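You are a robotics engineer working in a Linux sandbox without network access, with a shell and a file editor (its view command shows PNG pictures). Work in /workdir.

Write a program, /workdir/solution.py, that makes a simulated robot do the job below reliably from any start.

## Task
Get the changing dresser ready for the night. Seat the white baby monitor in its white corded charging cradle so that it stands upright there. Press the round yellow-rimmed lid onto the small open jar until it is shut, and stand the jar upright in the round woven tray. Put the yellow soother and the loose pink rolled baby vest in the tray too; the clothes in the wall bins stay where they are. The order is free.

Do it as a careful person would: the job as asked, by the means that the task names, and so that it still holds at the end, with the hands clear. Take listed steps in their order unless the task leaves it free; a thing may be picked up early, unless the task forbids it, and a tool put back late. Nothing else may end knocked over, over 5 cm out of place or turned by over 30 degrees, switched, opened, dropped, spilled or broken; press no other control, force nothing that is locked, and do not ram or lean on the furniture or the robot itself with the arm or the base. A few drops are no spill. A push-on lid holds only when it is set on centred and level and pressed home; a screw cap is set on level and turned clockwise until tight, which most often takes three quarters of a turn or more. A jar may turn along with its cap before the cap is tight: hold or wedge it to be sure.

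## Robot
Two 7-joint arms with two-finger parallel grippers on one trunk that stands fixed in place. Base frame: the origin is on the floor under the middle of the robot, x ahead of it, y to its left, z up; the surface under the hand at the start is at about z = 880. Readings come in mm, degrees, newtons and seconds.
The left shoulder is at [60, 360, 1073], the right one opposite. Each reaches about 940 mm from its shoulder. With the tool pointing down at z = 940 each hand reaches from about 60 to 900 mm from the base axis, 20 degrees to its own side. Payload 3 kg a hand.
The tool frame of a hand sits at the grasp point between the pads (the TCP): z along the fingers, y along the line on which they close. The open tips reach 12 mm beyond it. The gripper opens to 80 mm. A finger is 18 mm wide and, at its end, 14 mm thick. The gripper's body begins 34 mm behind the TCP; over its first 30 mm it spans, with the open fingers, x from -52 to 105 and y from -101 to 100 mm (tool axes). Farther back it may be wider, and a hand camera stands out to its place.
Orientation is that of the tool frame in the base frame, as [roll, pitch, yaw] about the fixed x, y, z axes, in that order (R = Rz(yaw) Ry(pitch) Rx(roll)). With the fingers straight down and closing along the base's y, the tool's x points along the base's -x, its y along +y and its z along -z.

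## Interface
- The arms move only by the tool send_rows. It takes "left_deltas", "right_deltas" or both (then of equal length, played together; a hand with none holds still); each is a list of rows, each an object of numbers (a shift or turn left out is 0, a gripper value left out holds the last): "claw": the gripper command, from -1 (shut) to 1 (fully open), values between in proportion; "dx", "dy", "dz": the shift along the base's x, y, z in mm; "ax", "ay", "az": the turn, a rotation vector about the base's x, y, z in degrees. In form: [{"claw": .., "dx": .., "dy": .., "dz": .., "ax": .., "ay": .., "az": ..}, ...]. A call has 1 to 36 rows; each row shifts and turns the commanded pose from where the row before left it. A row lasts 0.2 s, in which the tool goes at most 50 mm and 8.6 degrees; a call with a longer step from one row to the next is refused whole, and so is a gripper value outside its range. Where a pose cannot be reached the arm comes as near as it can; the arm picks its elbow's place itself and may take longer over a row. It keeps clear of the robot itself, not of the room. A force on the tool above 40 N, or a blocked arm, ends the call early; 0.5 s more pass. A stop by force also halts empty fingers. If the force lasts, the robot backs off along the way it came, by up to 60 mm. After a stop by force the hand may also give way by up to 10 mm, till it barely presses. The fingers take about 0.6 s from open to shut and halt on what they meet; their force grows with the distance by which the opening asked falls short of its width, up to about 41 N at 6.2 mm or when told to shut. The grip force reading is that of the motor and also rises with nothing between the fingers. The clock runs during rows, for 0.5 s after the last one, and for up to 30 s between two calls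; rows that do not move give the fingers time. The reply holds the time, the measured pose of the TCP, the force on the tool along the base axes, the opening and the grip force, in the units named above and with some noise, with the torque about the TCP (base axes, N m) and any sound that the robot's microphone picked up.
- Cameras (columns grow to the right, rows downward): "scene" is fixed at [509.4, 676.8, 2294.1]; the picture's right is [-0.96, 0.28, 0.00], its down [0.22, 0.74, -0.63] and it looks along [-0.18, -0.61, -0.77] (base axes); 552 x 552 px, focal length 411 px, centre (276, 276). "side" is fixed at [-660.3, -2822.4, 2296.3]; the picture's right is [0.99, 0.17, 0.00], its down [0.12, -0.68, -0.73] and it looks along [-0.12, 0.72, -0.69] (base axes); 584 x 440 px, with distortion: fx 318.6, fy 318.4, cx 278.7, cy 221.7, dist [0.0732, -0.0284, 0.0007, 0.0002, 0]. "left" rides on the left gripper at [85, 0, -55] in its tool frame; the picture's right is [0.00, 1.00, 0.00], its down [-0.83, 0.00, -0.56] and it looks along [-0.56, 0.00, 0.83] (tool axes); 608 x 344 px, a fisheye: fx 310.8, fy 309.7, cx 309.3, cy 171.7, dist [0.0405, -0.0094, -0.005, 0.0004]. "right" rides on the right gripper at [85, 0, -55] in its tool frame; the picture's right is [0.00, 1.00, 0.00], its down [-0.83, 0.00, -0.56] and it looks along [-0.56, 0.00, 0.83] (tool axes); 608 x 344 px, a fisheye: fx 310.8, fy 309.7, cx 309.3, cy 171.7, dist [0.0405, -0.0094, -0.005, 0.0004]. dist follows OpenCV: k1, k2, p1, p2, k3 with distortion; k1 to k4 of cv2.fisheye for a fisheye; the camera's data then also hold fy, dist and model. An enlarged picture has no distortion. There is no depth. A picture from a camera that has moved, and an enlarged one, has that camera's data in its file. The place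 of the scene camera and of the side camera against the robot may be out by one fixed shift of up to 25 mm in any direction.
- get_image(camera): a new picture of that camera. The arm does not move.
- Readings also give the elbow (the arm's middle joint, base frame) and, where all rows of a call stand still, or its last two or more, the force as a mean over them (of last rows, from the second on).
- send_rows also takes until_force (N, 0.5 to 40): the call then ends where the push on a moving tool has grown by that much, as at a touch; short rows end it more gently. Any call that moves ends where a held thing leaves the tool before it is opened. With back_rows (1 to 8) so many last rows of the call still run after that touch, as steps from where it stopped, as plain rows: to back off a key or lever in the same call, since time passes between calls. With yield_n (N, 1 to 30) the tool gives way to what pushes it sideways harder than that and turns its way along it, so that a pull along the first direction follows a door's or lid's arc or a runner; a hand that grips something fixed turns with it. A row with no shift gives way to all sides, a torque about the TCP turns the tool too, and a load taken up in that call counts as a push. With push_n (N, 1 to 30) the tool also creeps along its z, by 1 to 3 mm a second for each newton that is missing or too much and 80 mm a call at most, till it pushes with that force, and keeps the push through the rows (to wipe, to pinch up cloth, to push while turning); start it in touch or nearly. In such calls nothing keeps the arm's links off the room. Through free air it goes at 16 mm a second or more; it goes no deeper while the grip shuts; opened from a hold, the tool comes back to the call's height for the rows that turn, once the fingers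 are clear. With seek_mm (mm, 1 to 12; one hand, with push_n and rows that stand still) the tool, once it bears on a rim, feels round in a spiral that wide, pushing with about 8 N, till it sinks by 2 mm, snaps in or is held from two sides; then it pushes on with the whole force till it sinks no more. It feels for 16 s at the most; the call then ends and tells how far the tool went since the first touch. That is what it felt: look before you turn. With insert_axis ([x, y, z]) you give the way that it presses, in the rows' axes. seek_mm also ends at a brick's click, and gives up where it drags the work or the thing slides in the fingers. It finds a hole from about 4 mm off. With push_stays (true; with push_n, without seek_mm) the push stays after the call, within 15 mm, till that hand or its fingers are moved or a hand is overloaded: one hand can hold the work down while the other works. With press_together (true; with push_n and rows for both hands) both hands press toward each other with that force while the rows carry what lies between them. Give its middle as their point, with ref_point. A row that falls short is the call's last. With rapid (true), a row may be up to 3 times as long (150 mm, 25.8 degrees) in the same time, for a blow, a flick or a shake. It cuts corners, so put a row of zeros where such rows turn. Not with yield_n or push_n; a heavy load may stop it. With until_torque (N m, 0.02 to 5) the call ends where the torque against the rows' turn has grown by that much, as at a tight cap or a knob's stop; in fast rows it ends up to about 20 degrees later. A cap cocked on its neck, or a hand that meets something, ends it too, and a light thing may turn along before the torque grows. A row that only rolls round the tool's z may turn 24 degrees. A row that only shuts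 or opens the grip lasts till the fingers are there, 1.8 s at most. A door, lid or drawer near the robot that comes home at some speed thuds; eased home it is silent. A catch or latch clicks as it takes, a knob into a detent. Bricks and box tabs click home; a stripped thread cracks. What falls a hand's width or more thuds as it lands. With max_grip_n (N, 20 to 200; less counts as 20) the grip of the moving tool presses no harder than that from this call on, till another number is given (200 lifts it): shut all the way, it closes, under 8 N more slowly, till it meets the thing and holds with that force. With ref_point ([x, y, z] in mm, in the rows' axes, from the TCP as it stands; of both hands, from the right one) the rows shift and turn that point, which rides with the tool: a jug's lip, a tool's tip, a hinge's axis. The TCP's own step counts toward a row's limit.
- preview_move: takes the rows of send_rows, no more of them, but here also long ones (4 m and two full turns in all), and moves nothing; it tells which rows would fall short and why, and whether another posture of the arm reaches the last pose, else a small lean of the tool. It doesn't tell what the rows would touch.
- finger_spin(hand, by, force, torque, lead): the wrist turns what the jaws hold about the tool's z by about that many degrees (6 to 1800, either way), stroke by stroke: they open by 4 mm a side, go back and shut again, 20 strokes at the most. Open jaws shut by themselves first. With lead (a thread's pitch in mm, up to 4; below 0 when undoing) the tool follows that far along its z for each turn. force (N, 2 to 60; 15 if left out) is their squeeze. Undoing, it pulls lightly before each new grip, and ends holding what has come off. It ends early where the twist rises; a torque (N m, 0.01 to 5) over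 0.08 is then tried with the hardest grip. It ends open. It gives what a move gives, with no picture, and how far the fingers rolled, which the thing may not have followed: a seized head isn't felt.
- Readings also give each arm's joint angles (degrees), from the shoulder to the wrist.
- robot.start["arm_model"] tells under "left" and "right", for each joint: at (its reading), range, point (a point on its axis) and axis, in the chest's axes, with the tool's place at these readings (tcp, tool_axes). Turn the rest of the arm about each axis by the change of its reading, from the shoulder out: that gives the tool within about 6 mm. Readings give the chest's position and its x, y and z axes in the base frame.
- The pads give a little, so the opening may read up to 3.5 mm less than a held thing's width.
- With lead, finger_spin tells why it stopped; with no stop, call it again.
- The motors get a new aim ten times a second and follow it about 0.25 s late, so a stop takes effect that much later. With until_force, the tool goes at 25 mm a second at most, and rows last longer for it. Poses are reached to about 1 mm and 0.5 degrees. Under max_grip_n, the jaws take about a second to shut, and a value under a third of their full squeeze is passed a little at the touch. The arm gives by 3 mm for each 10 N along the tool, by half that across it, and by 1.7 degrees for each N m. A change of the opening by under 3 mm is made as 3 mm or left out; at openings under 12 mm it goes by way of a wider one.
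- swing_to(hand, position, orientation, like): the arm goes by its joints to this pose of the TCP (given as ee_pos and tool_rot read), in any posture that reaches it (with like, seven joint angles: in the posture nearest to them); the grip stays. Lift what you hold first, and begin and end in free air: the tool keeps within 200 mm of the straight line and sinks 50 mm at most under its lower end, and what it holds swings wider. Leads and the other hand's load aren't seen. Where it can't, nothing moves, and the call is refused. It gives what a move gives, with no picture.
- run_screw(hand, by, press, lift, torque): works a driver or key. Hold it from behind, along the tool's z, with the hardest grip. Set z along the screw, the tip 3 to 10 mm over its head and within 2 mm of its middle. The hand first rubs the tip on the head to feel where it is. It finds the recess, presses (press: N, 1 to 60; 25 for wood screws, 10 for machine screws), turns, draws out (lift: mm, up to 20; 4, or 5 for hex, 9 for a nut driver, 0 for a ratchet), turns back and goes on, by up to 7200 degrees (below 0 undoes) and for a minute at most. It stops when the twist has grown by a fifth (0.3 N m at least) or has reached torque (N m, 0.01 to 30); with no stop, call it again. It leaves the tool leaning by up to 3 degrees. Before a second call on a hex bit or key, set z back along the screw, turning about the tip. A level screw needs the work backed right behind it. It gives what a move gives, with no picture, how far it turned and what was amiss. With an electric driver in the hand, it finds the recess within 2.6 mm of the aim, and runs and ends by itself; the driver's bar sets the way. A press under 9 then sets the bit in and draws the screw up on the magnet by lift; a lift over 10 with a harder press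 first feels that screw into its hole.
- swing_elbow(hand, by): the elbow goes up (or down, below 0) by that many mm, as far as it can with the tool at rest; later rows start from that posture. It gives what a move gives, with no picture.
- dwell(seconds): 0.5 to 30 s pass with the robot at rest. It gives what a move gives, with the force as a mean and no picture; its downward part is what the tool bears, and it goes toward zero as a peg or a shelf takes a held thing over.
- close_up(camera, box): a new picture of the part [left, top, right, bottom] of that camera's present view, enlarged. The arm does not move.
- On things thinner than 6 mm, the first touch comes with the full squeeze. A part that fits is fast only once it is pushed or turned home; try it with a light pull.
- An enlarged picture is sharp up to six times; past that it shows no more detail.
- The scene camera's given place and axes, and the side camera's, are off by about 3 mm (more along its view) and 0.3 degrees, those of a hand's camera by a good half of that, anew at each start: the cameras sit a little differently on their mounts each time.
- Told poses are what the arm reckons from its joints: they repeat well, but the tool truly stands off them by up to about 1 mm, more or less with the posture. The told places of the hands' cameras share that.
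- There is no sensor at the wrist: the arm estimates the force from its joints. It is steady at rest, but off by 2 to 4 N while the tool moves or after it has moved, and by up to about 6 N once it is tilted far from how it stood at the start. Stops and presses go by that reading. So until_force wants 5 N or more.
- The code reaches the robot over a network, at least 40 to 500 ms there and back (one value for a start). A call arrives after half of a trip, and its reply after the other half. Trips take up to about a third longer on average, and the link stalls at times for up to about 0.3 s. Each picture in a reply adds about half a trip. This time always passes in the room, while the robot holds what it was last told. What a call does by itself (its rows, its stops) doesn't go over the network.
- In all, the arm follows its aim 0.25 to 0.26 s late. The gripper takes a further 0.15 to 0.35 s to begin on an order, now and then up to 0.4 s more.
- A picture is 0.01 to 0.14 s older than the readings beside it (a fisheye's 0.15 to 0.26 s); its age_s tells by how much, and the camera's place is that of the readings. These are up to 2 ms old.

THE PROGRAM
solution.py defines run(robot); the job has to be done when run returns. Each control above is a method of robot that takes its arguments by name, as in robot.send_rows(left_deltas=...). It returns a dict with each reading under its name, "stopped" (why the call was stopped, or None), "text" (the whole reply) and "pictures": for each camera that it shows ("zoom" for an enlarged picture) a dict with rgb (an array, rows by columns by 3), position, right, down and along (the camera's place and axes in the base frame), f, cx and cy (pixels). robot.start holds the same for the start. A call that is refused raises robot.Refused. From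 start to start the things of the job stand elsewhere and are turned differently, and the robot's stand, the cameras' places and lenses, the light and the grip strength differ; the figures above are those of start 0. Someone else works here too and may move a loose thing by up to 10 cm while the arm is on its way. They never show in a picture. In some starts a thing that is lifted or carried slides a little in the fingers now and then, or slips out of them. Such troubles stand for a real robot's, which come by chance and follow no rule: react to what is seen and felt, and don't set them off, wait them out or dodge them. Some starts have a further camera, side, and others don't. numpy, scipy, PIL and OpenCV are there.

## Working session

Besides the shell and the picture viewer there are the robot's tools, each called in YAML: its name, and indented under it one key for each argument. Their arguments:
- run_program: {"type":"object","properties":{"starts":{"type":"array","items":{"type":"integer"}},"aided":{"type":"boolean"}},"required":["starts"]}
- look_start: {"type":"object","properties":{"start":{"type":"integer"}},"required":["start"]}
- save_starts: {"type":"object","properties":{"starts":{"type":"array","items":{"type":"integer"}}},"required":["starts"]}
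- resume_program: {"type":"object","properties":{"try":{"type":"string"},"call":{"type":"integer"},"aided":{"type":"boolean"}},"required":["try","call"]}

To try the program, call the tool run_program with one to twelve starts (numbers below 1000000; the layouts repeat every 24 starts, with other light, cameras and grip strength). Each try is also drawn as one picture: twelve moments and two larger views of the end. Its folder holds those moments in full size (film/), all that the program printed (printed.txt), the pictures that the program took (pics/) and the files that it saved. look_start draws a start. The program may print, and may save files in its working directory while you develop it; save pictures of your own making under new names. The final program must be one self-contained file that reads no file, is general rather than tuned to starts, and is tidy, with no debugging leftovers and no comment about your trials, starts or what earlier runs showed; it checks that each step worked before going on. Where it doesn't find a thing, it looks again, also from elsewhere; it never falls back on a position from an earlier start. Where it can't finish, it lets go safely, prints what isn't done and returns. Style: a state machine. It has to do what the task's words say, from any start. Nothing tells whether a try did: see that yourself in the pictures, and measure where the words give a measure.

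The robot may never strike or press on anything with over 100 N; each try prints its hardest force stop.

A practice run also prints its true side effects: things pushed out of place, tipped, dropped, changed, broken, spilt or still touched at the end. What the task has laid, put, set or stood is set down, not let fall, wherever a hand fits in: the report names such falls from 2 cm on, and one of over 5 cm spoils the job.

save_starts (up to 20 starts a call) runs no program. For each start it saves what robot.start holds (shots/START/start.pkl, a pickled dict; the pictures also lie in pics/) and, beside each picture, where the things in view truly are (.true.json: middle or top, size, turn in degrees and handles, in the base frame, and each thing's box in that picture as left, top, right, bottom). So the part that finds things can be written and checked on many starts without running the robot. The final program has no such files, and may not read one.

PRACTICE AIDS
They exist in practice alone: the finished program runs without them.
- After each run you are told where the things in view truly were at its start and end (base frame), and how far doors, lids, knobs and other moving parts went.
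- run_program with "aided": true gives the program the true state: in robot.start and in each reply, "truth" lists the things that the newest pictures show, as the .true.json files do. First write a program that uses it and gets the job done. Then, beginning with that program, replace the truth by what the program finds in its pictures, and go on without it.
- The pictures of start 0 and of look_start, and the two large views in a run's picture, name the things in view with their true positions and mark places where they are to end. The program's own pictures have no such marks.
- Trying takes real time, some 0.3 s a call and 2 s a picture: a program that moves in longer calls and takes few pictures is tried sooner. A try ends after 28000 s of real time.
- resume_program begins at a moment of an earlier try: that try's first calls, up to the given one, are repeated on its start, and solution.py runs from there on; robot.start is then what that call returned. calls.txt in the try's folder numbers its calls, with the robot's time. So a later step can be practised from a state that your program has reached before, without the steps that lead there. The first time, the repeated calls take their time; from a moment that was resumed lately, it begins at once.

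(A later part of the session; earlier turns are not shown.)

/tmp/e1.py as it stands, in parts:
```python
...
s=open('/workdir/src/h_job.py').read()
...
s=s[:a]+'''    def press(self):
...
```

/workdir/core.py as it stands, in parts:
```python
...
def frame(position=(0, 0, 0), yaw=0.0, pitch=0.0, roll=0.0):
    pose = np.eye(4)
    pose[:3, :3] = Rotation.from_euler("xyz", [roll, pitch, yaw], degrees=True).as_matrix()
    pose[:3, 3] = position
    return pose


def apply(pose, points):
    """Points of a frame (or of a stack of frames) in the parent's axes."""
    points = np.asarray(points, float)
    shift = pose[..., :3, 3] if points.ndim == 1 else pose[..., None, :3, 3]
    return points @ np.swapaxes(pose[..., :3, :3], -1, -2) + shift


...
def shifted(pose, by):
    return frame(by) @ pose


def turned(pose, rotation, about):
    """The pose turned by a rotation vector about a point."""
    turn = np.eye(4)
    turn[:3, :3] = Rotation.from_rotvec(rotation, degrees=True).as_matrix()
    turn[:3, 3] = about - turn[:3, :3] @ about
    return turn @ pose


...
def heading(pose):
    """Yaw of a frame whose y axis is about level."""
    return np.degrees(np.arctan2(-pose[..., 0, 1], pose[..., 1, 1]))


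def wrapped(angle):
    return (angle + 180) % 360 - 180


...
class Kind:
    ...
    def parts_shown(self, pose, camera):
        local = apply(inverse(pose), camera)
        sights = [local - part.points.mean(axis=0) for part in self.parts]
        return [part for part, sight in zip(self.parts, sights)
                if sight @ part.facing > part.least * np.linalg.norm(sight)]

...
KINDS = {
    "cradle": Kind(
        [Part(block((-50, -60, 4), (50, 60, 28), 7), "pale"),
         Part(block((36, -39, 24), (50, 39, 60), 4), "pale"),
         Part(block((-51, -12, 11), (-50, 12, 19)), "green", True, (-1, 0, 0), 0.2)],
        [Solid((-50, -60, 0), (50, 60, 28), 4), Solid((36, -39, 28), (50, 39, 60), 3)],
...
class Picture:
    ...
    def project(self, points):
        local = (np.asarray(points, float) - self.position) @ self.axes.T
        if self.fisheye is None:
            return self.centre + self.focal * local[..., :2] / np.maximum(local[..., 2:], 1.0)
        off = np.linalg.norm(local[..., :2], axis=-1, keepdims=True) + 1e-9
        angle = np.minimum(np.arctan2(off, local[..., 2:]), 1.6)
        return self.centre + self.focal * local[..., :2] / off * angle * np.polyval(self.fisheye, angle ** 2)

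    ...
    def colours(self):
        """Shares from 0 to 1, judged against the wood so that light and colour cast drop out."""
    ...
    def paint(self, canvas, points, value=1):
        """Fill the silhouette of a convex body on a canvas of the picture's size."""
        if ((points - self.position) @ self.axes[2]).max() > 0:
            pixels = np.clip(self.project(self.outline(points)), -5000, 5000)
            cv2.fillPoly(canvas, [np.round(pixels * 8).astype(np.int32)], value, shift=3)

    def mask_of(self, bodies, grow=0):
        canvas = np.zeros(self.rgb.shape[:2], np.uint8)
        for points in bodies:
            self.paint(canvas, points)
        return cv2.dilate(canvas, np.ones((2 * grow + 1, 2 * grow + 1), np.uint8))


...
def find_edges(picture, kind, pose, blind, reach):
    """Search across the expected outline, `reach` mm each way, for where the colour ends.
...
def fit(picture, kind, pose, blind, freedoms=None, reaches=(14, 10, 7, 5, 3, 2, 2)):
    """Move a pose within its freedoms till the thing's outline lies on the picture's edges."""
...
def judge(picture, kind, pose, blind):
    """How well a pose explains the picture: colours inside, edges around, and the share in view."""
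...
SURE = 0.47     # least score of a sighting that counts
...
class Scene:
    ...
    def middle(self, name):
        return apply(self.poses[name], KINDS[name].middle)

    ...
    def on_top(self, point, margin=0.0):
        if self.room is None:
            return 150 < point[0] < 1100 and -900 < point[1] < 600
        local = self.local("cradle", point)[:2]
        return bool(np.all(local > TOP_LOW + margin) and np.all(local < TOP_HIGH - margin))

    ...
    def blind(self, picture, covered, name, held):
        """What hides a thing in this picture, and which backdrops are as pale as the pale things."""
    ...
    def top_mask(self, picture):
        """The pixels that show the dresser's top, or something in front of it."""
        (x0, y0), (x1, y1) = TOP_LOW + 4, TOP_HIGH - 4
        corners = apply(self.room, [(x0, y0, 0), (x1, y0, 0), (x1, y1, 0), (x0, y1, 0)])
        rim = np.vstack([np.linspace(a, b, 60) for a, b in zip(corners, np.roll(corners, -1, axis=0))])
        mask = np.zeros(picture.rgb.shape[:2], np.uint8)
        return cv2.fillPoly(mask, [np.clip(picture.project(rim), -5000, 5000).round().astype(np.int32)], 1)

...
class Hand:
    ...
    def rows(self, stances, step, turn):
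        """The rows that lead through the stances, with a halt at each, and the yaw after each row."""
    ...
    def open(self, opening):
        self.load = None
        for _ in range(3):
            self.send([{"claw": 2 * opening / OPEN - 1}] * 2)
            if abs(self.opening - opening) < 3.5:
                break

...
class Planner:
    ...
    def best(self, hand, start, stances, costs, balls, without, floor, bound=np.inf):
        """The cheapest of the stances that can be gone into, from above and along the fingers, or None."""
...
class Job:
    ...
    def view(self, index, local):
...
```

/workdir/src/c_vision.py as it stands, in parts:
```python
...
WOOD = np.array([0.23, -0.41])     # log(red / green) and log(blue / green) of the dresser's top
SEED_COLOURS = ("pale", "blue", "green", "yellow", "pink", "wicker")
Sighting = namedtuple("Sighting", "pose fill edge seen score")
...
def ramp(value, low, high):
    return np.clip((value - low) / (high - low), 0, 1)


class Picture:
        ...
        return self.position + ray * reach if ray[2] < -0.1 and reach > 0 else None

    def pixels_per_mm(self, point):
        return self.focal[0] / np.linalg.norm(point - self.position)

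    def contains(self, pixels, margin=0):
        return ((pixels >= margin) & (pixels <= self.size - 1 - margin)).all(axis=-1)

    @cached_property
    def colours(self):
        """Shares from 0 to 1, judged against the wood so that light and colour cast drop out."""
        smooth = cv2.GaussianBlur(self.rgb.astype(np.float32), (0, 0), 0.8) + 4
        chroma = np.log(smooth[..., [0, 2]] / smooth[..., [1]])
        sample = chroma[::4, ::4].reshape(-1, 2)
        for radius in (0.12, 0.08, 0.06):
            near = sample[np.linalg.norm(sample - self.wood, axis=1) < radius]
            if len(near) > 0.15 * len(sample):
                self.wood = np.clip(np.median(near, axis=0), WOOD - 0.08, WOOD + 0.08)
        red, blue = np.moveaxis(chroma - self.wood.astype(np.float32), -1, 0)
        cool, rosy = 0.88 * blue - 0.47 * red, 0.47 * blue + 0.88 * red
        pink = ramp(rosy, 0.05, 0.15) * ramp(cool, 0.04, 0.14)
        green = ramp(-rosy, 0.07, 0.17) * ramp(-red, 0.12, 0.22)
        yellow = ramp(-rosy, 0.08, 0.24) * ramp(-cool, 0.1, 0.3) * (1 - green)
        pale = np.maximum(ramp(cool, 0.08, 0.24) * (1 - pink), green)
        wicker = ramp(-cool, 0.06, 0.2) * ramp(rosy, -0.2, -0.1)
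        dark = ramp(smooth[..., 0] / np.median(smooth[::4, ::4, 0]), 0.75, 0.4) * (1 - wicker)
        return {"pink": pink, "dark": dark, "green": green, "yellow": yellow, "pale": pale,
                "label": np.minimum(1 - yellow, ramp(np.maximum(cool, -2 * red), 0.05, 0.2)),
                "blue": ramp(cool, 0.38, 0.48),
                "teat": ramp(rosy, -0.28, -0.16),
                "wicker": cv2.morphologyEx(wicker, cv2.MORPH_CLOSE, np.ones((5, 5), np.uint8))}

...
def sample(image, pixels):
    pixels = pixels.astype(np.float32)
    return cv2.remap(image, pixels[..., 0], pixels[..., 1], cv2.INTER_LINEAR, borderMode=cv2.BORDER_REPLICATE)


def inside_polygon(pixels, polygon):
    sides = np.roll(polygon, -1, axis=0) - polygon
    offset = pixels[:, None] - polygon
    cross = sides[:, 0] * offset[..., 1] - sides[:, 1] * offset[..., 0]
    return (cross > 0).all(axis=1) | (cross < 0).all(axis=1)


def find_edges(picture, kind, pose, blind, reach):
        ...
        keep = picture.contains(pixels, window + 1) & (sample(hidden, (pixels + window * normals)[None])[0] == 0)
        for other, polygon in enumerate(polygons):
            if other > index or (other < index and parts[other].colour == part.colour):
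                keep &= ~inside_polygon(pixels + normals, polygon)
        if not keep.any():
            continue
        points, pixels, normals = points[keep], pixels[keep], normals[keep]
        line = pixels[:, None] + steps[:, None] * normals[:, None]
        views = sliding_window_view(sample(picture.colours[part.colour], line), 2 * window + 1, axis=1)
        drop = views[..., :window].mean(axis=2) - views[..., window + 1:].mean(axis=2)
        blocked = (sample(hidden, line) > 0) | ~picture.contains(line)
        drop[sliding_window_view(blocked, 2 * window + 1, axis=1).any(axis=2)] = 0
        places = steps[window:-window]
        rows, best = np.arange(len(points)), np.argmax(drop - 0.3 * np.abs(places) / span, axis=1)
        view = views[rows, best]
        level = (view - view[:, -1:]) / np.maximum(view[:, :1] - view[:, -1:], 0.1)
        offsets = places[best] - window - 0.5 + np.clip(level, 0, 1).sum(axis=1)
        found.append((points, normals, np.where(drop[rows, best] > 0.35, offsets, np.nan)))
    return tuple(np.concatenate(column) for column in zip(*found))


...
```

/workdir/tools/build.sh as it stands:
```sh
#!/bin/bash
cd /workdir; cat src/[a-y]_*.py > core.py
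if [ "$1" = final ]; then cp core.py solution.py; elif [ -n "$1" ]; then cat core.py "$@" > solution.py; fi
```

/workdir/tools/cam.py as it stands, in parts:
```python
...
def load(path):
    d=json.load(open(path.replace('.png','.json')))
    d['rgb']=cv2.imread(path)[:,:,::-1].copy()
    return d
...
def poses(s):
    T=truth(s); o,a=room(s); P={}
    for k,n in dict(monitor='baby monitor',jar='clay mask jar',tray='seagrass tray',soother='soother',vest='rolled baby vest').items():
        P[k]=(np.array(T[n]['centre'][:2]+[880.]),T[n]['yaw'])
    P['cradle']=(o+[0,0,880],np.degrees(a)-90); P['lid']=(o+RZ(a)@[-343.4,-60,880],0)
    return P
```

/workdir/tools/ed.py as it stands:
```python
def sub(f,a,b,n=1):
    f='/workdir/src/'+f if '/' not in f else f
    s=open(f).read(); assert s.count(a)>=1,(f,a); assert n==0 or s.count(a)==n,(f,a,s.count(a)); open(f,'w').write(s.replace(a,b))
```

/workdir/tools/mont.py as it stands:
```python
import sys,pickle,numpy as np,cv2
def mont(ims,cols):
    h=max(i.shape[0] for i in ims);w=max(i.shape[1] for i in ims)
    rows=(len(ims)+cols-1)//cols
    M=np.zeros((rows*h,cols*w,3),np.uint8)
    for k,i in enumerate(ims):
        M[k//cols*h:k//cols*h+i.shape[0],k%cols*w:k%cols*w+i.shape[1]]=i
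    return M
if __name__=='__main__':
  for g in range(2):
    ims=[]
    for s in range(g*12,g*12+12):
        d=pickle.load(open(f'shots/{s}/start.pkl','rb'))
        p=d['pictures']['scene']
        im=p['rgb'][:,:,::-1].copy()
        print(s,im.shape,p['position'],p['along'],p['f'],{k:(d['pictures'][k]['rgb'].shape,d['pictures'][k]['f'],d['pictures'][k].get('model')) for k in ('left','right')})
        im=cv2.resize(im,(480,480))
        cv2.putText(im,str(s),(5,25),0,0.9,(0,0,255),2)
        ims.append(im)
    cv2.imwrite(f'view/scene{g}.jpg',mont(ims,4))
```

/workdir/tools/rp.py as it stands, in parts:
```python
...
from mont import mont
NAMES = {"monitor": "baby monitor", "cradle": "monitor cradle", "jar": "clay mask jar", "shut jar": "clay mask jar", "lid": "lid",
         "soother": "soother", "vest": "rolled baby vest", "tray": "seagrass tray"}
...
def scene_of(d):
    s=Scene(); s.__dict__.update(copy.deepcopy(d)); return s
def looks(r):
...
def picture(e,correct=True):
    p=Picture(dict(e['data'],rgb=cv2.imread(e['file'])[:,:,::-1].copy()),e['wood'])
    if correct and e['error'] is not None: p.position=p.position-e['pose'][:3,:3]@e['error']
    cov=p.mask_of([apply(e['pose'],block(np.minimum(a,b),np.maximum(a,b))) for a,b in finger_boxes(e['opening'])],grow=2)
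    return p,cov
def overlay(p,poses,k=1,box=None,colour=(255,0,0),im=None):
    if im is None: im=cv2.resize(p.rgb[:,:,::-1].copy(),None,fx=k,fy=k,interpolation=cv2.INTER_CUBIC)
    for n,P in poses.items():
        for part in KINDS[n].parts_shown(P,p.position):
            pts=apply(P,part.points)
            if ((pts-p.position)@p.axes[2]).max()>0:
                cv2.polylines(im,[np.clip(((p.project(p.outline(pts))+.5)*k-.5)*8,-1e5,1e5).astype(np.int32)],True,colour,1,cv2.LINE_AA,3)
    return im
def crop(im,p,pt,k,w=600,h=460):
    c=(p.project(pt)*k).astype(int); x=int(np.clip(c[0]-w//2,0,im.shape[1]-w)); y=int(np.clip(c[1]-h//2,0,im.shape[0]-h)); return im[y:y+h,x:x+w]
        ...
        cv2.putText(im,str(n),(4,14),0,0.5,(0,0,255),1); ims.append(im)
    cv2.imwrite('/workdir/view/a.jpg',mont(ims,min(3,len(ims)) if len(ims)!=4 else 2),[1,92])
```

```bash
cd /workdir && grep -B1 "APPROACH: the vest" runs/007_start[15]/printed.txt | grep look | cut -c1-250; sed -i "s|def rundir(r): return .*|def rundir(r):\n    a,_,b=str(r).partition('.'); return glob.glob(f'/workdir/runs/{int(a):03d}_start{b or \"*\"}')[0]|" tools/rp.py && cat > tools/t2.py <<'E'
from rp import *
np.set_printoptions(precision=2,suppress=True)
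ims=[]
for a in sys.argv[1:]:
    r,n,name=a.split(':'); L={e['n']:e for e in looks(r)}; e=L[int(n)]; name=name.replace('_',' ')
    p,cov=picture(e); sc=scene_of(e['after']); sc.lost-={name}
    b=sc.blind(p,cov,name,None); k=KINDS[name]; s=fit(p,k,sc.poses[name],b)
    print(a,np.array(s[1:]),p.wood,[(q.colour,round(float(p.colours[q.colour][p.mask_of([apply(s.pose,q.points)])>0].mean()),2)) for q in k.parts_shown(s.pose,p.position)])
    pts,nr,off=find_edges(p,k,s.pose,b,2.5*k.rough)
    z=1.5 if name in('soother','vest','jar','shut jar','lid') else 1
    im=overlay(p,{name:s.pose},z)
    c=cv2.resize((255*p.colours[k.parts[0].colour]*(1-0.5*(b.murky if k.parts[0].colour=='pale' else b.covered))).astype(np.uint8),None,fx=z,fy=z); c=cv2.cvtColor(c,cv2.COLOR_GRAY2BGR)
    for px,nn,o in zip(p.project(pts),nr,off):
        cv2.circle(c,tuple(((px+nn*np.nan_to_num(o))*z).astype(int).tolist()),1,(0,0,255) if np.isnan(o) else (0,255,0),-1)
    ims+=[crop(x,p,sc.middle(name),z,450,340).copy() for x in(im,c)]; cv2.putText(ims[-2],a,(4,14),0,0.5,(0,0,255),1)
cv2.imwrite('/workdir/view/a.jpg',mont(ims,4))
E
```

```text
runs/007_start1/printed.txt-  #40 look r | vest s0.44v0.9 LOST
runs/007_start5/printed.txt-  #41 look r | vest s0.42v0.8 LOST
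runs/007_start5/printed.txt-  #60 look r | vest s0.31v0.9 LOST
```

```bash
cd /workdir/tools && timeout 200 python t2.py 7.5:258:monitor 7.1:246:tray 7.1:253:tray 7.1:40:vest 7.5:41:vest 7.5:60:vest 7.1:267:shut_jar 7.0:168:shut_jar
```

```text
7.5:258:monitor [0.81 0.45 0.63 0.41] [ 0.22 -0.38] [('pale', 0.88), ('blue', 0.86)]
7.1:246:tray [0.87 0.85 0.7  0.67] [ 0.22 -0.41] [('wicker', 0.66)]
7.1:253:tray [0.9  0.87 0.69 0.74] [ 0.23 -0.41] [('wicker', 0.67)]
7.1:40:vest [0.78 0.62 0.87 0.44] [ 0.23 -0.38] [('pink', 0.78)]
7.5:41:vest [0.73 0.68 0.84 0.42] [ 0.18 -0.34] [('pink', 0.73)]
7.5:60:vest [0.65 0.61 0.92 0.31] [ 0.18 -0.33] [('pink', 0.65)]
7.1:267:shut_jar [0.63 0.43 0.72 0.24] [ 0.23 -0.4 ] [('pale', 0.43), ('yellow', 0.65), ('label', 0.74)]
7.0:168:shut_jar [0.72 0.8  1.   0.45] [ 0.21 -0.37] [('pale', 0.4), ('yellow', 0.55), ('label', 0.89)]
```

View /workdir/view/a.jpg

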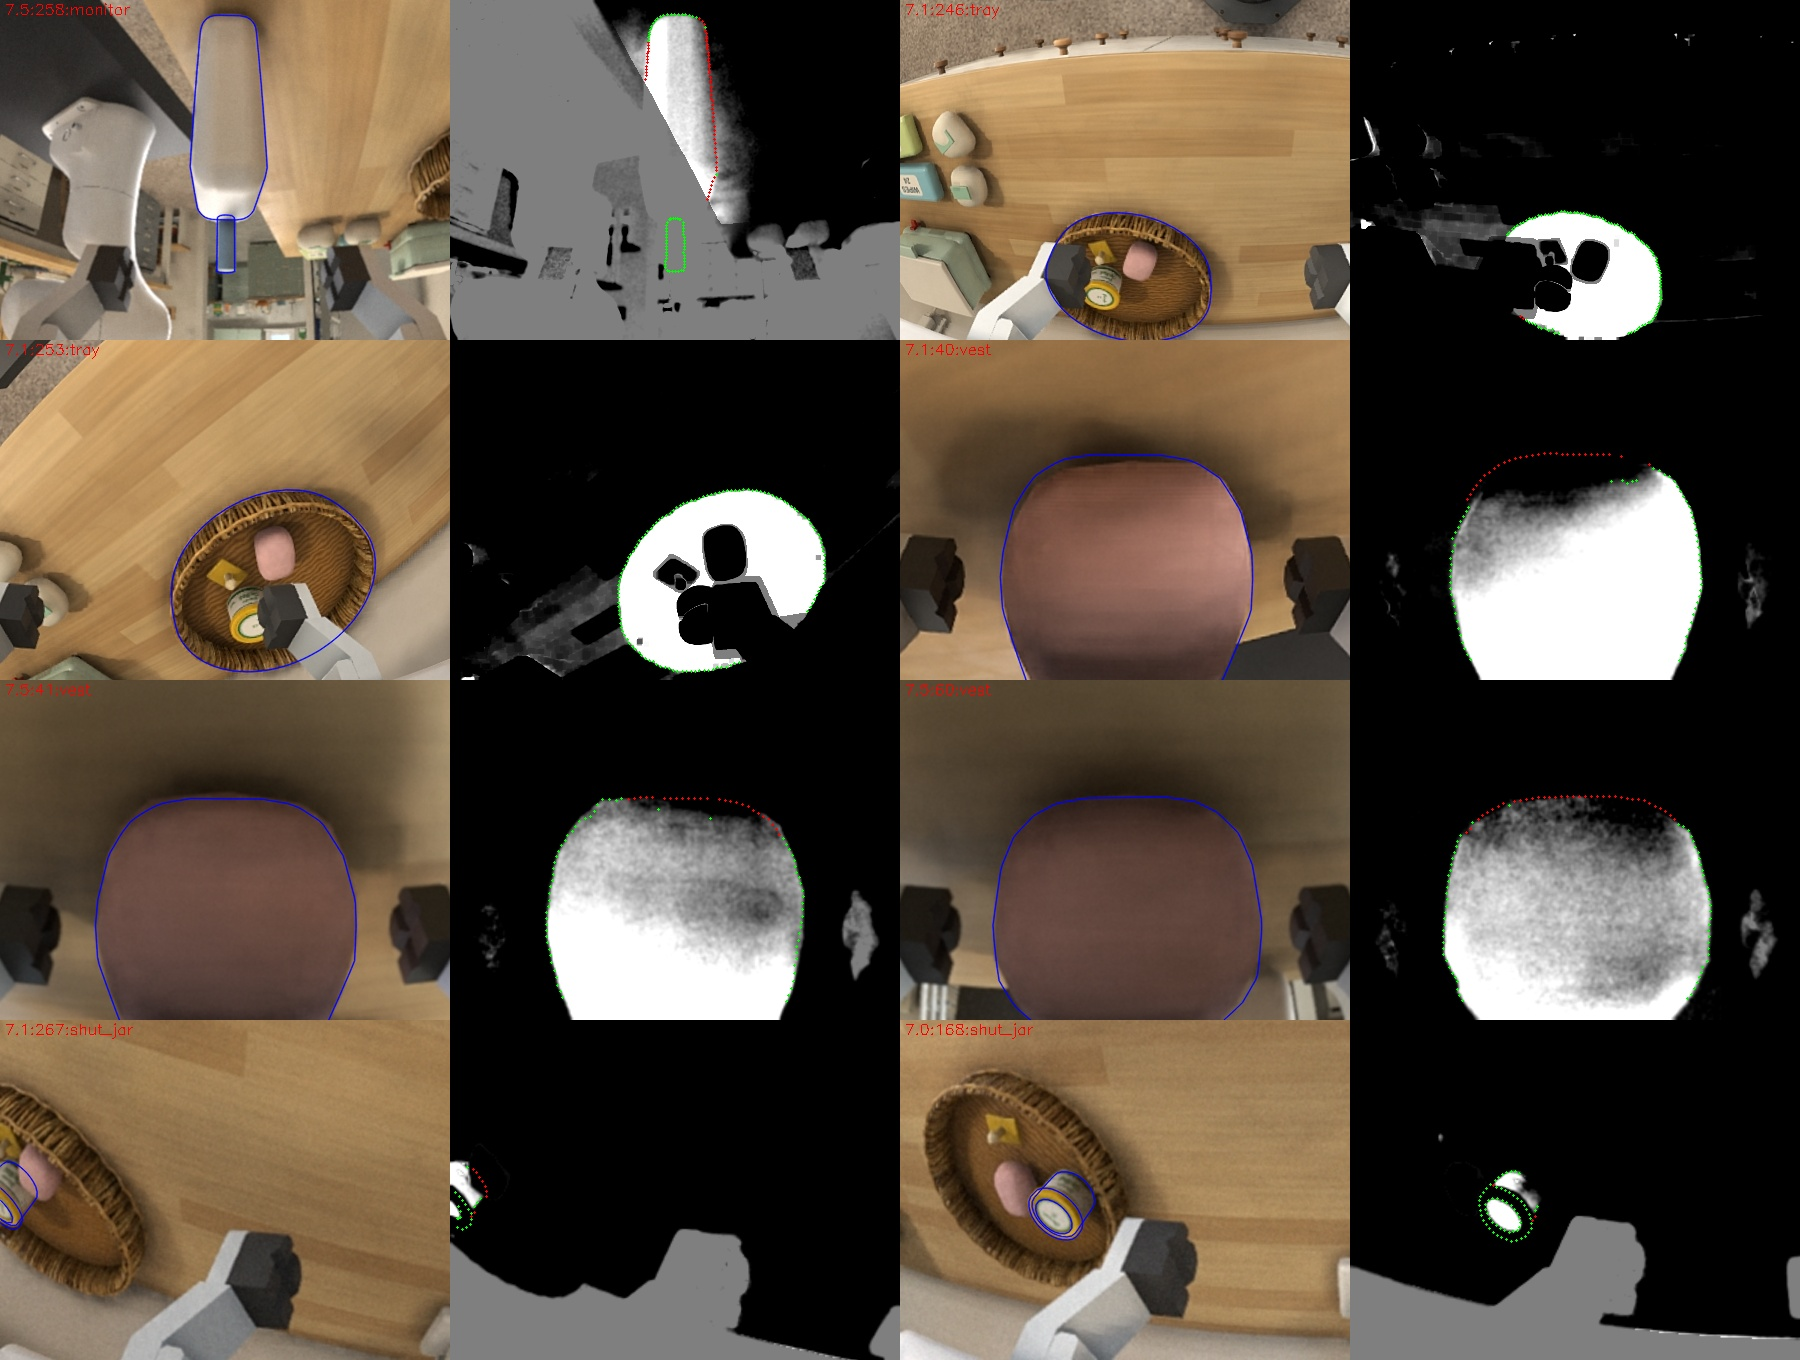

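```bash
cd /workdir/tools && cat >> rp.py <<'E'
E
cat > ds.py <<'E'
"""data set: every logged look with a scene of true poses"""
from rp import *
def all_runs():
    out=[]
    for d in sorted(glob.glob('/workdir/runs/*/log.pkl')):
        b=os.path.basename(os.path.dirname(d)); out.append(f"{int(b[:3])}.{b.split('start')[1]}")
    return out
def true_pose(n,t):
    k=KINDS[n]; P=frame(yaw=t.get('yaw',0)+90); c=(k.points.min(0)+k.points.max(0))/2
    P=shifted(P,np.array(t['centre'])-apply(P,c))
    z=t['foot_top_z'][0]; P[2,3]=min((880,886,908),key=lambda f:abs(f-z))
    return P if abs(P[2,3]-z)<2.5 and t.get('tilt',0)<3 else None
def truths(e):
    sc=scene_of(e['after']); sure=set(); held=e['load_after'].name if e['load_after'] else None
    for t in e['truth']:
        if t.get('centre',[0,0,2000])[2]>1130: continue
        for n in sc.names:
            if NAMES[n]==t['name'] and n!=held:
                P=true_pose(n,t)
                if P is not None: sc.poses[n]=P; sure.add(n); sc.doubt=getattr(sc,'doubt',{}); sc.doubt[n]=1
    sc.lost={n for n in sc.names if n not in sc.poses}
    return sc,sure,held
def cover(e,p,cov,sc,held):
    if held: cov=cov|p.mask_of([apply(sc.poses[held],q.points) for q in KINDS[held].parts],grow=4)
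    return cov
E
cat > t5.py <<'E'
from ds import *
from collections import defaultdict
rng=np.random.default_rng(0); S=defaultdict(list)
for r in all_runs():
  for e in looks(r):
    sc,sure,held=truths(e)
    if 'cradle' not in sc.poses: continue
    p,cov=picture(e); p.colours; cov=cover(e,p,cov,sc,held)
    sm=cv2.GaussianBlur(p.rgb.astype(np.float32),(0,0),.8)+4; red,blue=np.moveaxis(np.log(sm[...,[0,2]]/sm[...,[1]])-p.wood,-1,0)
    F=np.dstack([0.88*blue-0.47*red,0.47*blue+0.88*red,np.log(sm[...,1]/np.median(sm[::4,::4,1]))])
    def take(key,m,n=150):
        f=F[cv2.erode(m.astype(np.uint8),np.ones((5,5),np.uint8))>0]
        if len(f)>20: S[key].append(f[rng.integers(len(f),size=n)])
    anym=cov.copy()
    for n in sc.poses: anym|=p.mask_of([apply(sc.poses[n],q.points) for q in KINDS[n].parts],grow=3)
    if not sc.lost: take('wood',(sc.top_mask(p)>0)&(anym==0),400)
    for n in sure:
        b=sc.blind(p,cov,n,held); lab=np.zeros_like(cov); parts=KINDS[n].parts_shown(sc.poses[n],p.position)
        for i,q in enumerate(parts): p.paint(lab,apply(sc.poses[n],q.points),i+1)
        for i,q in enumerate(parts): take(n+' '+q.colour,(lab==i+1)&(b.covered==0))
pickle.dump({k:np.vstack(v) for k,v in S.items()},open('/tmp/cs.pkl','wb'))
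E
cat > t6.py <<'E'
import pickle,cv2,numpy as np
from mont import mont
S=pickle.load(open('/tmp/cs.pkl','rb')); ims=[]
for k,f in sorted(S.items()):
    h=np.histogram2d(-f[:,1],f[:,0],bins=(150,200),range=((-0.5,0.7),(-0.8,0.8)))[0]
    im=cv2.applyColorMap((255*np.log1p(h)/np.log1p(h.max())).astype(np.uint8),cv2.COLORMAP_INFERNO); im=cv2.resize(im,None,fx=2,fy=2,interpolation=0)
    for v in np.arange(-0.8,0.81,0.2): x=int((v+.8)*250); cv2.line(im,(x,0),(x,300),(255,255,255) if abs(v)<.01 else (70,70,70))
    for v in np.arange(-0.6,0.41,0.2): y=int((-v+.5)*250); cv2.line(im,(0,y),(400,y),(255,255,255) if abs(v)<.01 else (70,70,70))
    cv2.putText(im,f'{k} {len(f)}',(4,14),0,0.5,(0,255,0),1); ims.append(im)
cv2.imwrite('/workdir/view/a.jpg',mont(ims,4))
E
time OMP_NUM_THREADS=1 timeout 500 python t5.py && python t6.py
```

```text
real	0m15.547s
user	0m15.030s
sys	0m0.399s
```

View /workdir/view/a.jpg

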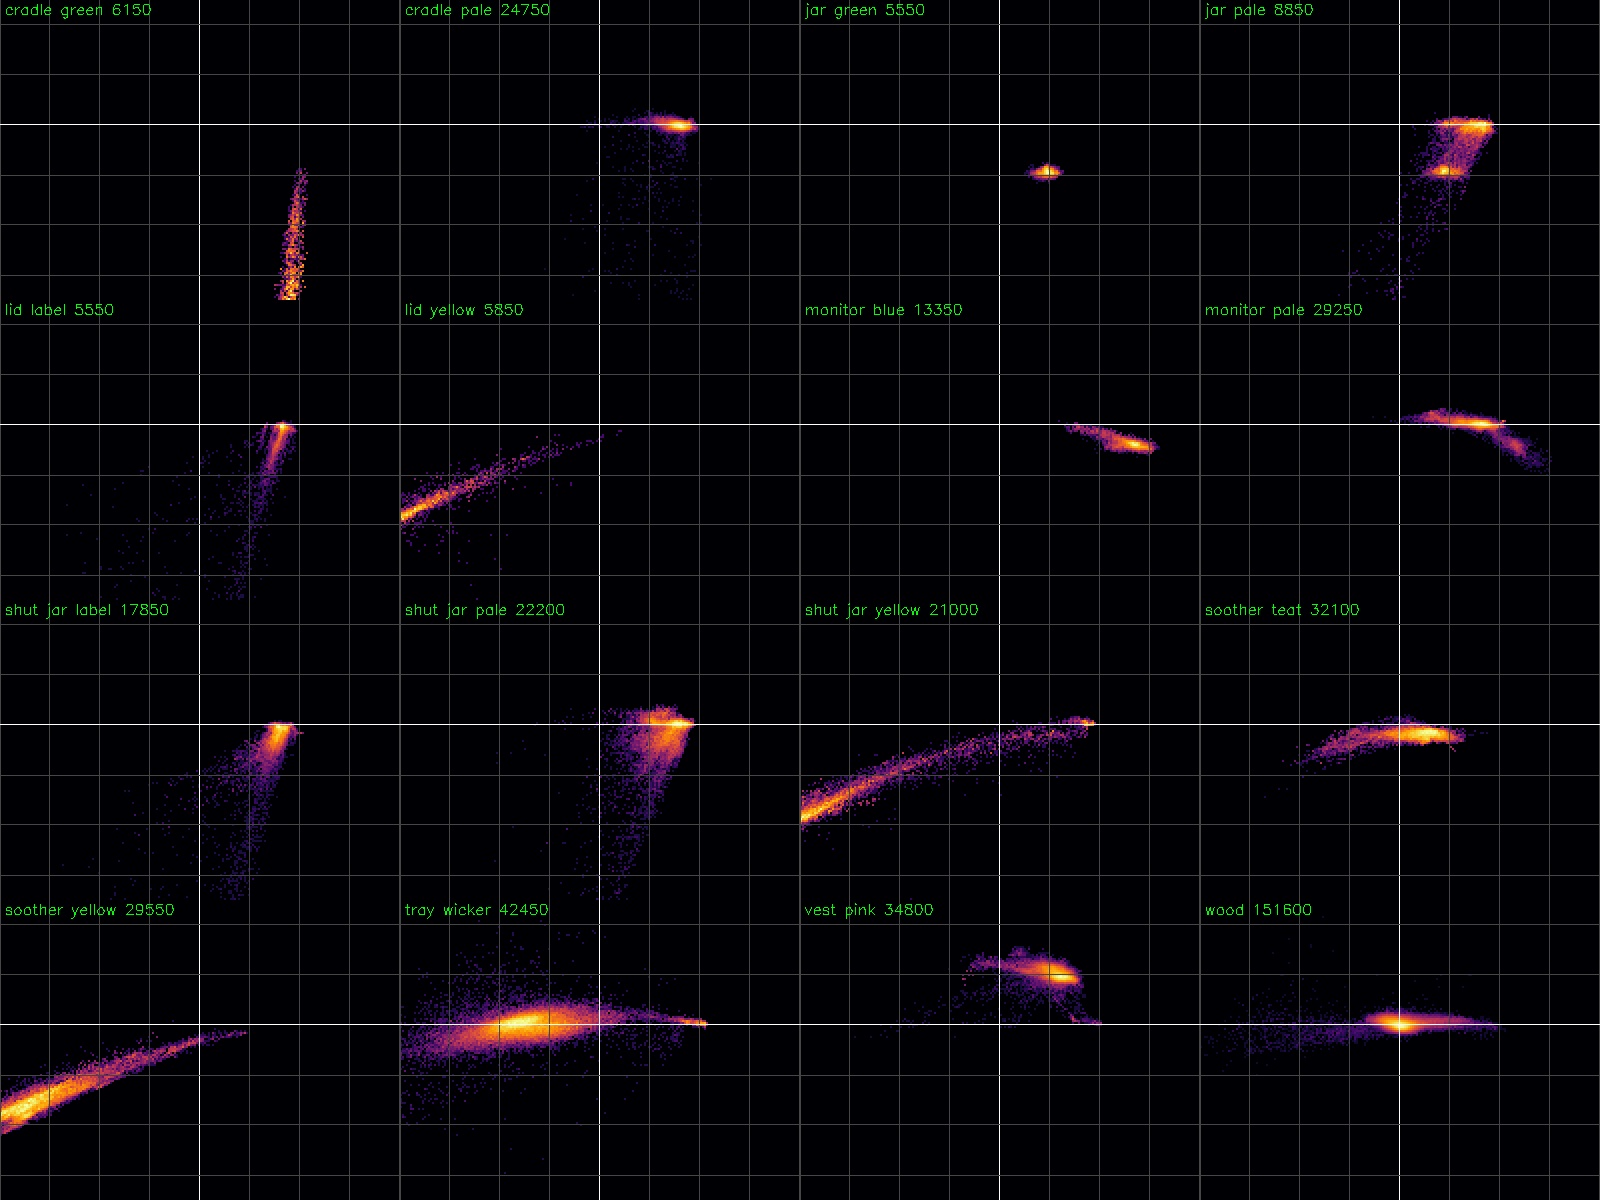

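```bash
cd /workdir/tools && cat > ev.py <<'E'
"""tracking benchmark: fits from near the true pose (positives) and from displaced poses (negatives)"""
from ds import *
from collections import defaultdict
from multiprocessing import Pool
np.set_printoptions(precision=2,suppress=True,linewidth=200)
def one(r):
  rng=np.random.default_rng(1); out=[]
  for e in looks(r):
    sc,sure,held=truths(e)
    if 'cradle' not in sc.poses: continue
    p,cov0=picture(e); cov=cover(e,p,cov0,sc,held)
    for n in sorted(sure):
        k=KINDS[n]; P=sc.poses[n]; mid=apply(P,k.middle); b=sc.blind(p,cov,n,held)
        ex=judge(p,k,P,b)
        if ex.seen<0.2: continue
        d=np.linalg.norm(mid-p.position); el=np.degrees(np.arcsin((p.position[2]-mid[2])/d))
        s=fit(p,k,shifted(turned(P,(0,0,rng.normal()*2),mid),np.r_[rng.normal(size=2)*2,0]),b)
        dd=apply(s.pose,k.middle)-mid; to=(mid-p.position)[:2]; to/=np.linalg.norm(to)
        out.append(dict(r=r,n=e['n'],name=n,pos=True,s=s[1:],d=d,el=el,err=np.array([dd[:2]@to,to[0]*dd[1]-to[1]*dd[0]]),yaw=wrapped(heading(s.pose)-heading(P))))
        if n=='cradle': continue
        for _ in range(2):
            a=rng.uniform(0,7); Q=shifted(P,rng.uniform(20,100)*np.array([np.cos(a),np.sin(a),0])); sc.poses[n]=Q
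            if not sc.on_top(Q[:3,3],30): sc.poses[n]=P; continue
            b=sc.blind(p,cov,n,held); sc.poses[n]=P
            if judge(p,k,Q,b).seen<0.2: continue
            s=fit(p,k,Q,b); off=np.linalg.norm(apply(s.pose,k.middle)-mid)
            if off>8+d/40: out.append(dict(r=r,n=e['n'],name=n,pos=False,s=s[1:],d=d,el=el,off=off))
  return out
if __name__=='__main__':
  R=sum(Pool(2).map(one,[a for a in sys.argv[1:] if a[0]!='-'] or all_runs()),[]); pickle.dump(R,open('/tmp/ev.pkl','wb'))
  for n in KINDS:
    P=[x for x in R if x['name']==n and x['pos']]; N=[x for x in R if x['name']==n and not x['pos']]
    if not P: continue
    near=[x for x in P if x['d']<250]; sc=lambda L:np.array([x['s'][3] for x in L] or [0])
    E=np.array([x['err'] for x in near if x['s'][2]>.5] or [[0,0]]); F=np.array([x['err'] for x in P if x['d']>=250 and x['s'][2]>.5] or [[0,0]])
    print(f"{n:8s} pos {len(P)} pct1/5/50 {np.percentile(sc(P),[1,5,50])} <SURE {(sc(P)<SURE).sum()} near{len(near)} min {sc(near).min():.2f} bias {E.mean(0)} sd {E.std(0)} far {F.mean(0)} {F.std(0)} | neg {len(N)} {np.percentile(sc(N),[95,99,100])} >SURE {(sc(N)>SURE).sum()}")
    if '-v' in sys.argv:
        print('   low',*[f"{x['r']}:{x['n']}({x['s'][3]:.2f} v{x['s'][2]:.1f} d{x['d']:.0f} e{x['el']:.0f})" for x in sorted(P,key=lambda x:x['s'][3])[:5]])
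        print('   neg',*[f"{x['r']}:{x['n']}({x['s'][3]:.2f} v{x['s'][2]:.1f} d{x['d']:.0f} o{x['off']:.0f})" for x in sorted(N,key=lambda x:-x['s'][3])[:4]])
E
time OMP_NUM_THREADS=1 timeout 500 python ev.py
```

```text
cradle   pos 69 pct1/5/50 [0.64 0.69 0.82] <SURE 0 near23 min 0.61 bias [-0.93 -1.1 ] sd [1.45 0.89] far [-0.2   0.19] [2.45 0.8 ] | neg 0 [0. 0. 0.] >SURE 0
tray     pos 251 pct1/5/50 [0.29 0.42 0.75] <SURE 17 near67 min 0.29 bias [-3.04  0.13] sd [0.98 0.96] far [0.13 0.69] [2.25 2.17] | neg 386 [0.4  0.52 0.65] >SURE 7
jar      pos 52 pct1/5/50 [0.34 0.42 0.85] <SURE 4 near25 min 0.75 bias [-0.5   0.12] sd [0.86 0.32] far [-0.7   0.19] [2.18 1.03] | neg 58 [0.29 0.52 0.7 ] >SURE 1
lid      pos 38 pct1/5/50 [0.39 0.59 0.81] <SURE 2 near21 min 0.65 bias [-0.96  0.34] sd [0.51 0.43] far [-1.36 -0.11] [1.34 1.04] | neg 58 [0.02 0.05 0.09] >SURE 0
shut jar pos 147 pct1/5/50 [0.06 0.2  0.6 ] <SURE 44 near42 min 0.30 bias [-0.03 -0.02] sd [1.11 0.51] far [ 0.44 -0.23] [1.87 1.75] | neg 213 [0.07 0.21 0.35] >SURE 0
monitor  pos 107 pct1/5/50 [0.38 0.43 0.82] <SURE 8 near42 min 0.20 bias [ 1.25 -0.05] sd [0.97 0.52] far [ 0.08 -1.04] [1.39 1.88] | neg 147 [0.2  0.48 0.55] >SURE 2
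soother  pos 194 pct1/5/50 [0.04 0.08 0.67] <SURE 31 near68 min 0.04 bias [ 0.12 -0.2 ] sd [0.84 0.63] far [-0.3  -0.52] [1.54 2.  ] | neg 256 [0.13 0.27 0.51] >SURE 1
vest     pos 216 pct1/5/50 [0.06 0.37 0.8 ] <SURE 18 near73 min 0.30 bias [-1.54  0.44] sd [1.66 1.12] far [-3.41 -1.05] [2.95 1.43] | neg 313 [0.16 0.25 0.45] >SURE 0
real	0m20.830s
user	0m37.858s
sys	0m0.337s
```

```bash
cd /workdir && cat > /tmp/e3.py <<'E'
import sys; sys.path.insert(0,'/workdir/tools')
from ed import sub
sub('c_vision.py','''    @cached_property
    def colours(self):
        """Shares from 0 to 1, judged against the wood so that light and colour cast drop out."""
        smooth = cv2.GaussianBlur(self.rgb.astype(np.float32), (0, 0), 0.8) + 4
''','''    @cached_property
    def smooth(self):
        return cv2.GaussianBlur(self.rgb.astype(np.float32), (0, 0), 0.8) + 4

    @cached_property
    def shades(self):
        """Hue and, with less weight, brightness: what changes at an edge."""
        bright = self.smooth.mean(axis=2, keepdims=True)
        return np.dstack([self.smooth[..., [0, 2]] / bright, 0.35 * np.log(bright)])

    @cached_property
    def colours(self):
        """Shares from 0 to 1, judged against the wood so that light and colour cast drop out."""
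        smooth = self.smooth
''')
sub('c_vision.py','''        pink = ramp(rosy, 0.05, 0.15) * ramp(cool, 0.04, 0.14)
        green = ramp(-rosy, 0.07, 0.17) * ramp(-red, 0.12, 0.22)
        yellow = ramp(-rosy, 0.08, 0.24) * ramp(-cool, 0.1, 0.3) * (1 - green)
        pale = np.maximum(ramp(cool, 0.08, 0.24) * (1 - pink), green)
''','''        pink = ramp(rosy, 0.06, 0.14) * ramp(cool, -0.25, -0.1)
        green = ramp(-rosy, 0.07, 0.17) * ramp(-red, 0.12, 0.22)
        yellow = ramp(0.12 * np.minimum(cool + 0.25, 0) - rosy, 0.05, 0.13) * ramp(cool, 0.08, -0.04) * (1 - green)
        pale = np.maximum(ramp(cool, 0.05, 0.17) * (1 - pink), green)
''')
sub('c_vision.py','''def inside_polygon(''','''def either_side(profiles, window):
    """Means of the samples just before and just after each place along the profiles."""
    means = sliding_window_view(profiles, window, axis=1).mean(axis=-1)
    return means[:, :-window - 1], means[:, window + 1:]


def inside_polygon(''')
sub('c_vision.py','''        views = sliding_window_view(sample(picture.colours[part.colour], line), 2 * window + 1, axis=1)
        drop = views[..., :window].mean(axis=2) - views[..., window + 1:].mean(axis=2)
''','''        inside, outside = either_side(sample(picture.colours[part.colour], line), window)
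        shades = sample(picture.shades, line)
        contrast = np.linalg.norm(np.subtract(*either_side(shades, window)), axis=2)
        drop = np.maximum(inside - outside, GEN * inside * contrast / (contrast + 0.1))
''')
sub('c_vision.py','''        view = views[rows, best]
        level = (view - view[:, -1:]) / np.maximum(view[:, :1] - view[:, -1:], 0.1)
''','''        view = shades[rows[:, None], best[:, None] + np.arange(2 * window + 1)]
        view -= view[:, -1:]
        level = (view * view[:, :1]).sum(axis=2) / ((view[:, :1] ** 2).sum(axis=2) + 1e-6)
''')
sub('c_vision.py','SEED_COLOURS =','GEN = 0.9\nSEED_COLOURS =')
E
python /tmp/e3.py && tools/build.sh && cd tools && time OMP_NUM_THREADS=1 timeout 500 python ev.py -v
```

```text
cradle   pos 69 pct1/5/50 [0.73 0.78 0.89] <SURE 0 near23 min 0.73 bias [-0.61 -1.14] sd [1.43 0.95] far [0.15 0.16] [2.59 0.8 ] | neg 0 [0. 0. 0.] >SURE 0
   low 7.6:12(0.73 v0.5 d200 e17) 7.0:102(0.73 v0.3 d394 e7) 7.1:22(0.77 v0.3 d318 e30) 5.2:116(0.77 v0.3 d167 e52) 7.3:33(0.79 v0.4 d223 e51)
   neg
tray     pos 251 pct1/5/50 [0.29 0.44 0.75] <SURE 14 near67 min 0.29 bias [-2.12  0.22] sd [1.25 1.44] far [1.18 0.42] [2.93 1.98] | neg 430 [0.65 0.76 0.88] >SURE 101
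   low 7.5:8(0.16 v0.3 d659 e10) 7.1:165(0.19 v0.3 d561 e11) 7.0:62(0.29 v0.4 d124 e43) 7.5:91(0.29 v0.3 d116 e32) 7.0:133(0.31 v0.3 d530 e11)
   neg 7.1:227(0.88 v0.4 d504 o32) 7.4:97(0.83 v0.3 d96 o53) 7.4:97(0.82 v0.3 d96 o86) 7.6:129(0.79 v0.3 d90 o72)
jar      pos 52 pct1/5/50 [0.7 0.8 0.9] <SURE 0 near25 min 0.86 bias [-0.8   0.17] sd [0.9  0.29] far [-1.07  0.24] [2.28 0.95] | neg 60 [0.6  0.76 0.82] >SURE 6
   low 7.3:26(0.65 v0.5 d336 e20) 7.3:15(0.75 v0.6 d312 e26) 7.5:5(0.80 v1.0 d512 e48) 7.6:0(0.81 v0.3 d538 e36) 7.3:23(0.81 v0.4 d265 e23)
   neg 7.6:38(0.82 v0.3 d93 o26) 7.0:17(0.72 v0.2 d139 o26) 7.4:37(0.61 v0.4 d67 o34) 7.5:22(0.60 v0.3 d179 o26)
lid      pos 38 pct1/5/50 [0.54 0.67 0.89] <SURE 0 near21 min 0.75 bias [-0.71  0.35] sd [0.47 0.43] far [-1.05 -0.05] [0.99 0.97] | neg 60 [0.03 0.09 0.13] >SURE 0
   low 7.3:26(0.50 v1.0 d383 e21) 7.4:26(0.60 v1.0 d446 e25) 7.4:22(0.68 v0.2 d416 e21) 7.6:34(0.75 v1.0 d102 e36) 7.1:12(0.79 v1.0 d110 e36)
   neg 7.0:0(0.13 v0.5 d332 o26) 7.6:32(0.07 v1.0 d126 o16) 7.6:5(0.04 v1.0 d406 o21) 7.4:29(0.03 v1.0 d412 o24)
shut jar pos 147 pct1/5/50 [0.2  0.41 0.72] <SURE 13 near42 min 0.44 bias [ 0.   -0.03] sd [0.77 0.48] far [ 0.23 -0.54] [1.62 1.71] | neg 215 [0.08 0.26 0.36] >SURE 0
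   low 7.4:101(0.17 v0.2 d606 e12) 7.1:165(0.19 v0.4 d593 e10) 7.4:94(0.21 v0.6 d523 e13) 7.1:163(0.21 v0.5 d616 e12) 7.1:181(0.23 v0.4 d764 e12)
   neg 7.1:112(0.36 v0.8 d105 o19) 7.5:140(0.31 v0.5 d104 o51) 7.5:140(0.26 v0.6 d104 o25) 7.3:71(0.26 v0.5 d605 o71)
monitor  pos 107 pct1/5/50 [0.65 0.7  0.87] <SURE 0 near42 min 0.55 bias [0.59 0.07] sd [0.74 0.37] far [ 0.1  -0.64] [1.21 1.58] | neg 151 [0.35 0.51 0.62] >SURE 3
   low 7.1:156(0.55 v0.6 d164 e26) 7.3:15(0.65 v0.8 d179 e36) 7.5:243(0.67 v0.6 d181 e37) 7.1:108(0.67 v0.5 d243 e18) 7.5:213(0.68 v0.6 d180 e37)
   neg 7.6:12(0.62 v0.3 d94 o23) 7.3:19(0.51 v0.5 d117 o20) 7.1:140(0.51 v0.4 d134 o31) 7.0:126(0.46 v0.3 d119 o93)
soother  pos 194 pct1/5/50 [0.05 0.28 0.86] <SURE 15 near68 min 0.11 bias [-0.07 -0.11] sd [0.68 0.53] far [-0.18 -0.58] [1.7  1.51] | neg 253 [0.17 0.36 0.46] >SURE 0
   low 7.3:17(0.04 v0.5 d614 e12) 7.3:33(0.05 v0.9 d689 e16) 7.3:29(0.05 v0.9 d651 e13) 7.3:15(0.07 v0.7 d637 e15) 7.3:23(0.08 v0.6 d596 e12)
   neg 7.1:159(0.46 v0.7 d780 o29) 7.1:213(0.41 v0.2 d780 o31) 7.1:267(0.38 v0.3 d635 o32) 5.2:97(0.34 v0.7 d545 o30)
vest     pos 216 pct1/5/50 [0.53 0.66 0.9 ] <SURE 2 near73 min 0.76 bias [-1.46  0.41] sd [1.52 0.85] far [-3.01 -1.3 ] [1.72 1.82] | neg 303 [0.23 0.36 0.42] >SURE 0
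   low 7.5:12(0.06 v0.4 d307 e9) 7.5:16(0.46 v0.9 d313 e13) 7.0:26(0.53 v0.6 d551 e13) 7.5:10(0.58 v1.0 d315 e15) 7.0:29(0.60 v0.9 d638 e14)
   neg 7.1:213(0.42 v0.3 d720 o48) 7.0:26(0.40 v0.2 d551 o29) 7.0:149(0.36 v0.6 d460 o29) 5.2:144(0.36 v0.9 d96 o21)
real	0m38.612s
user	1m10.535s
sys	0m0.719s
```

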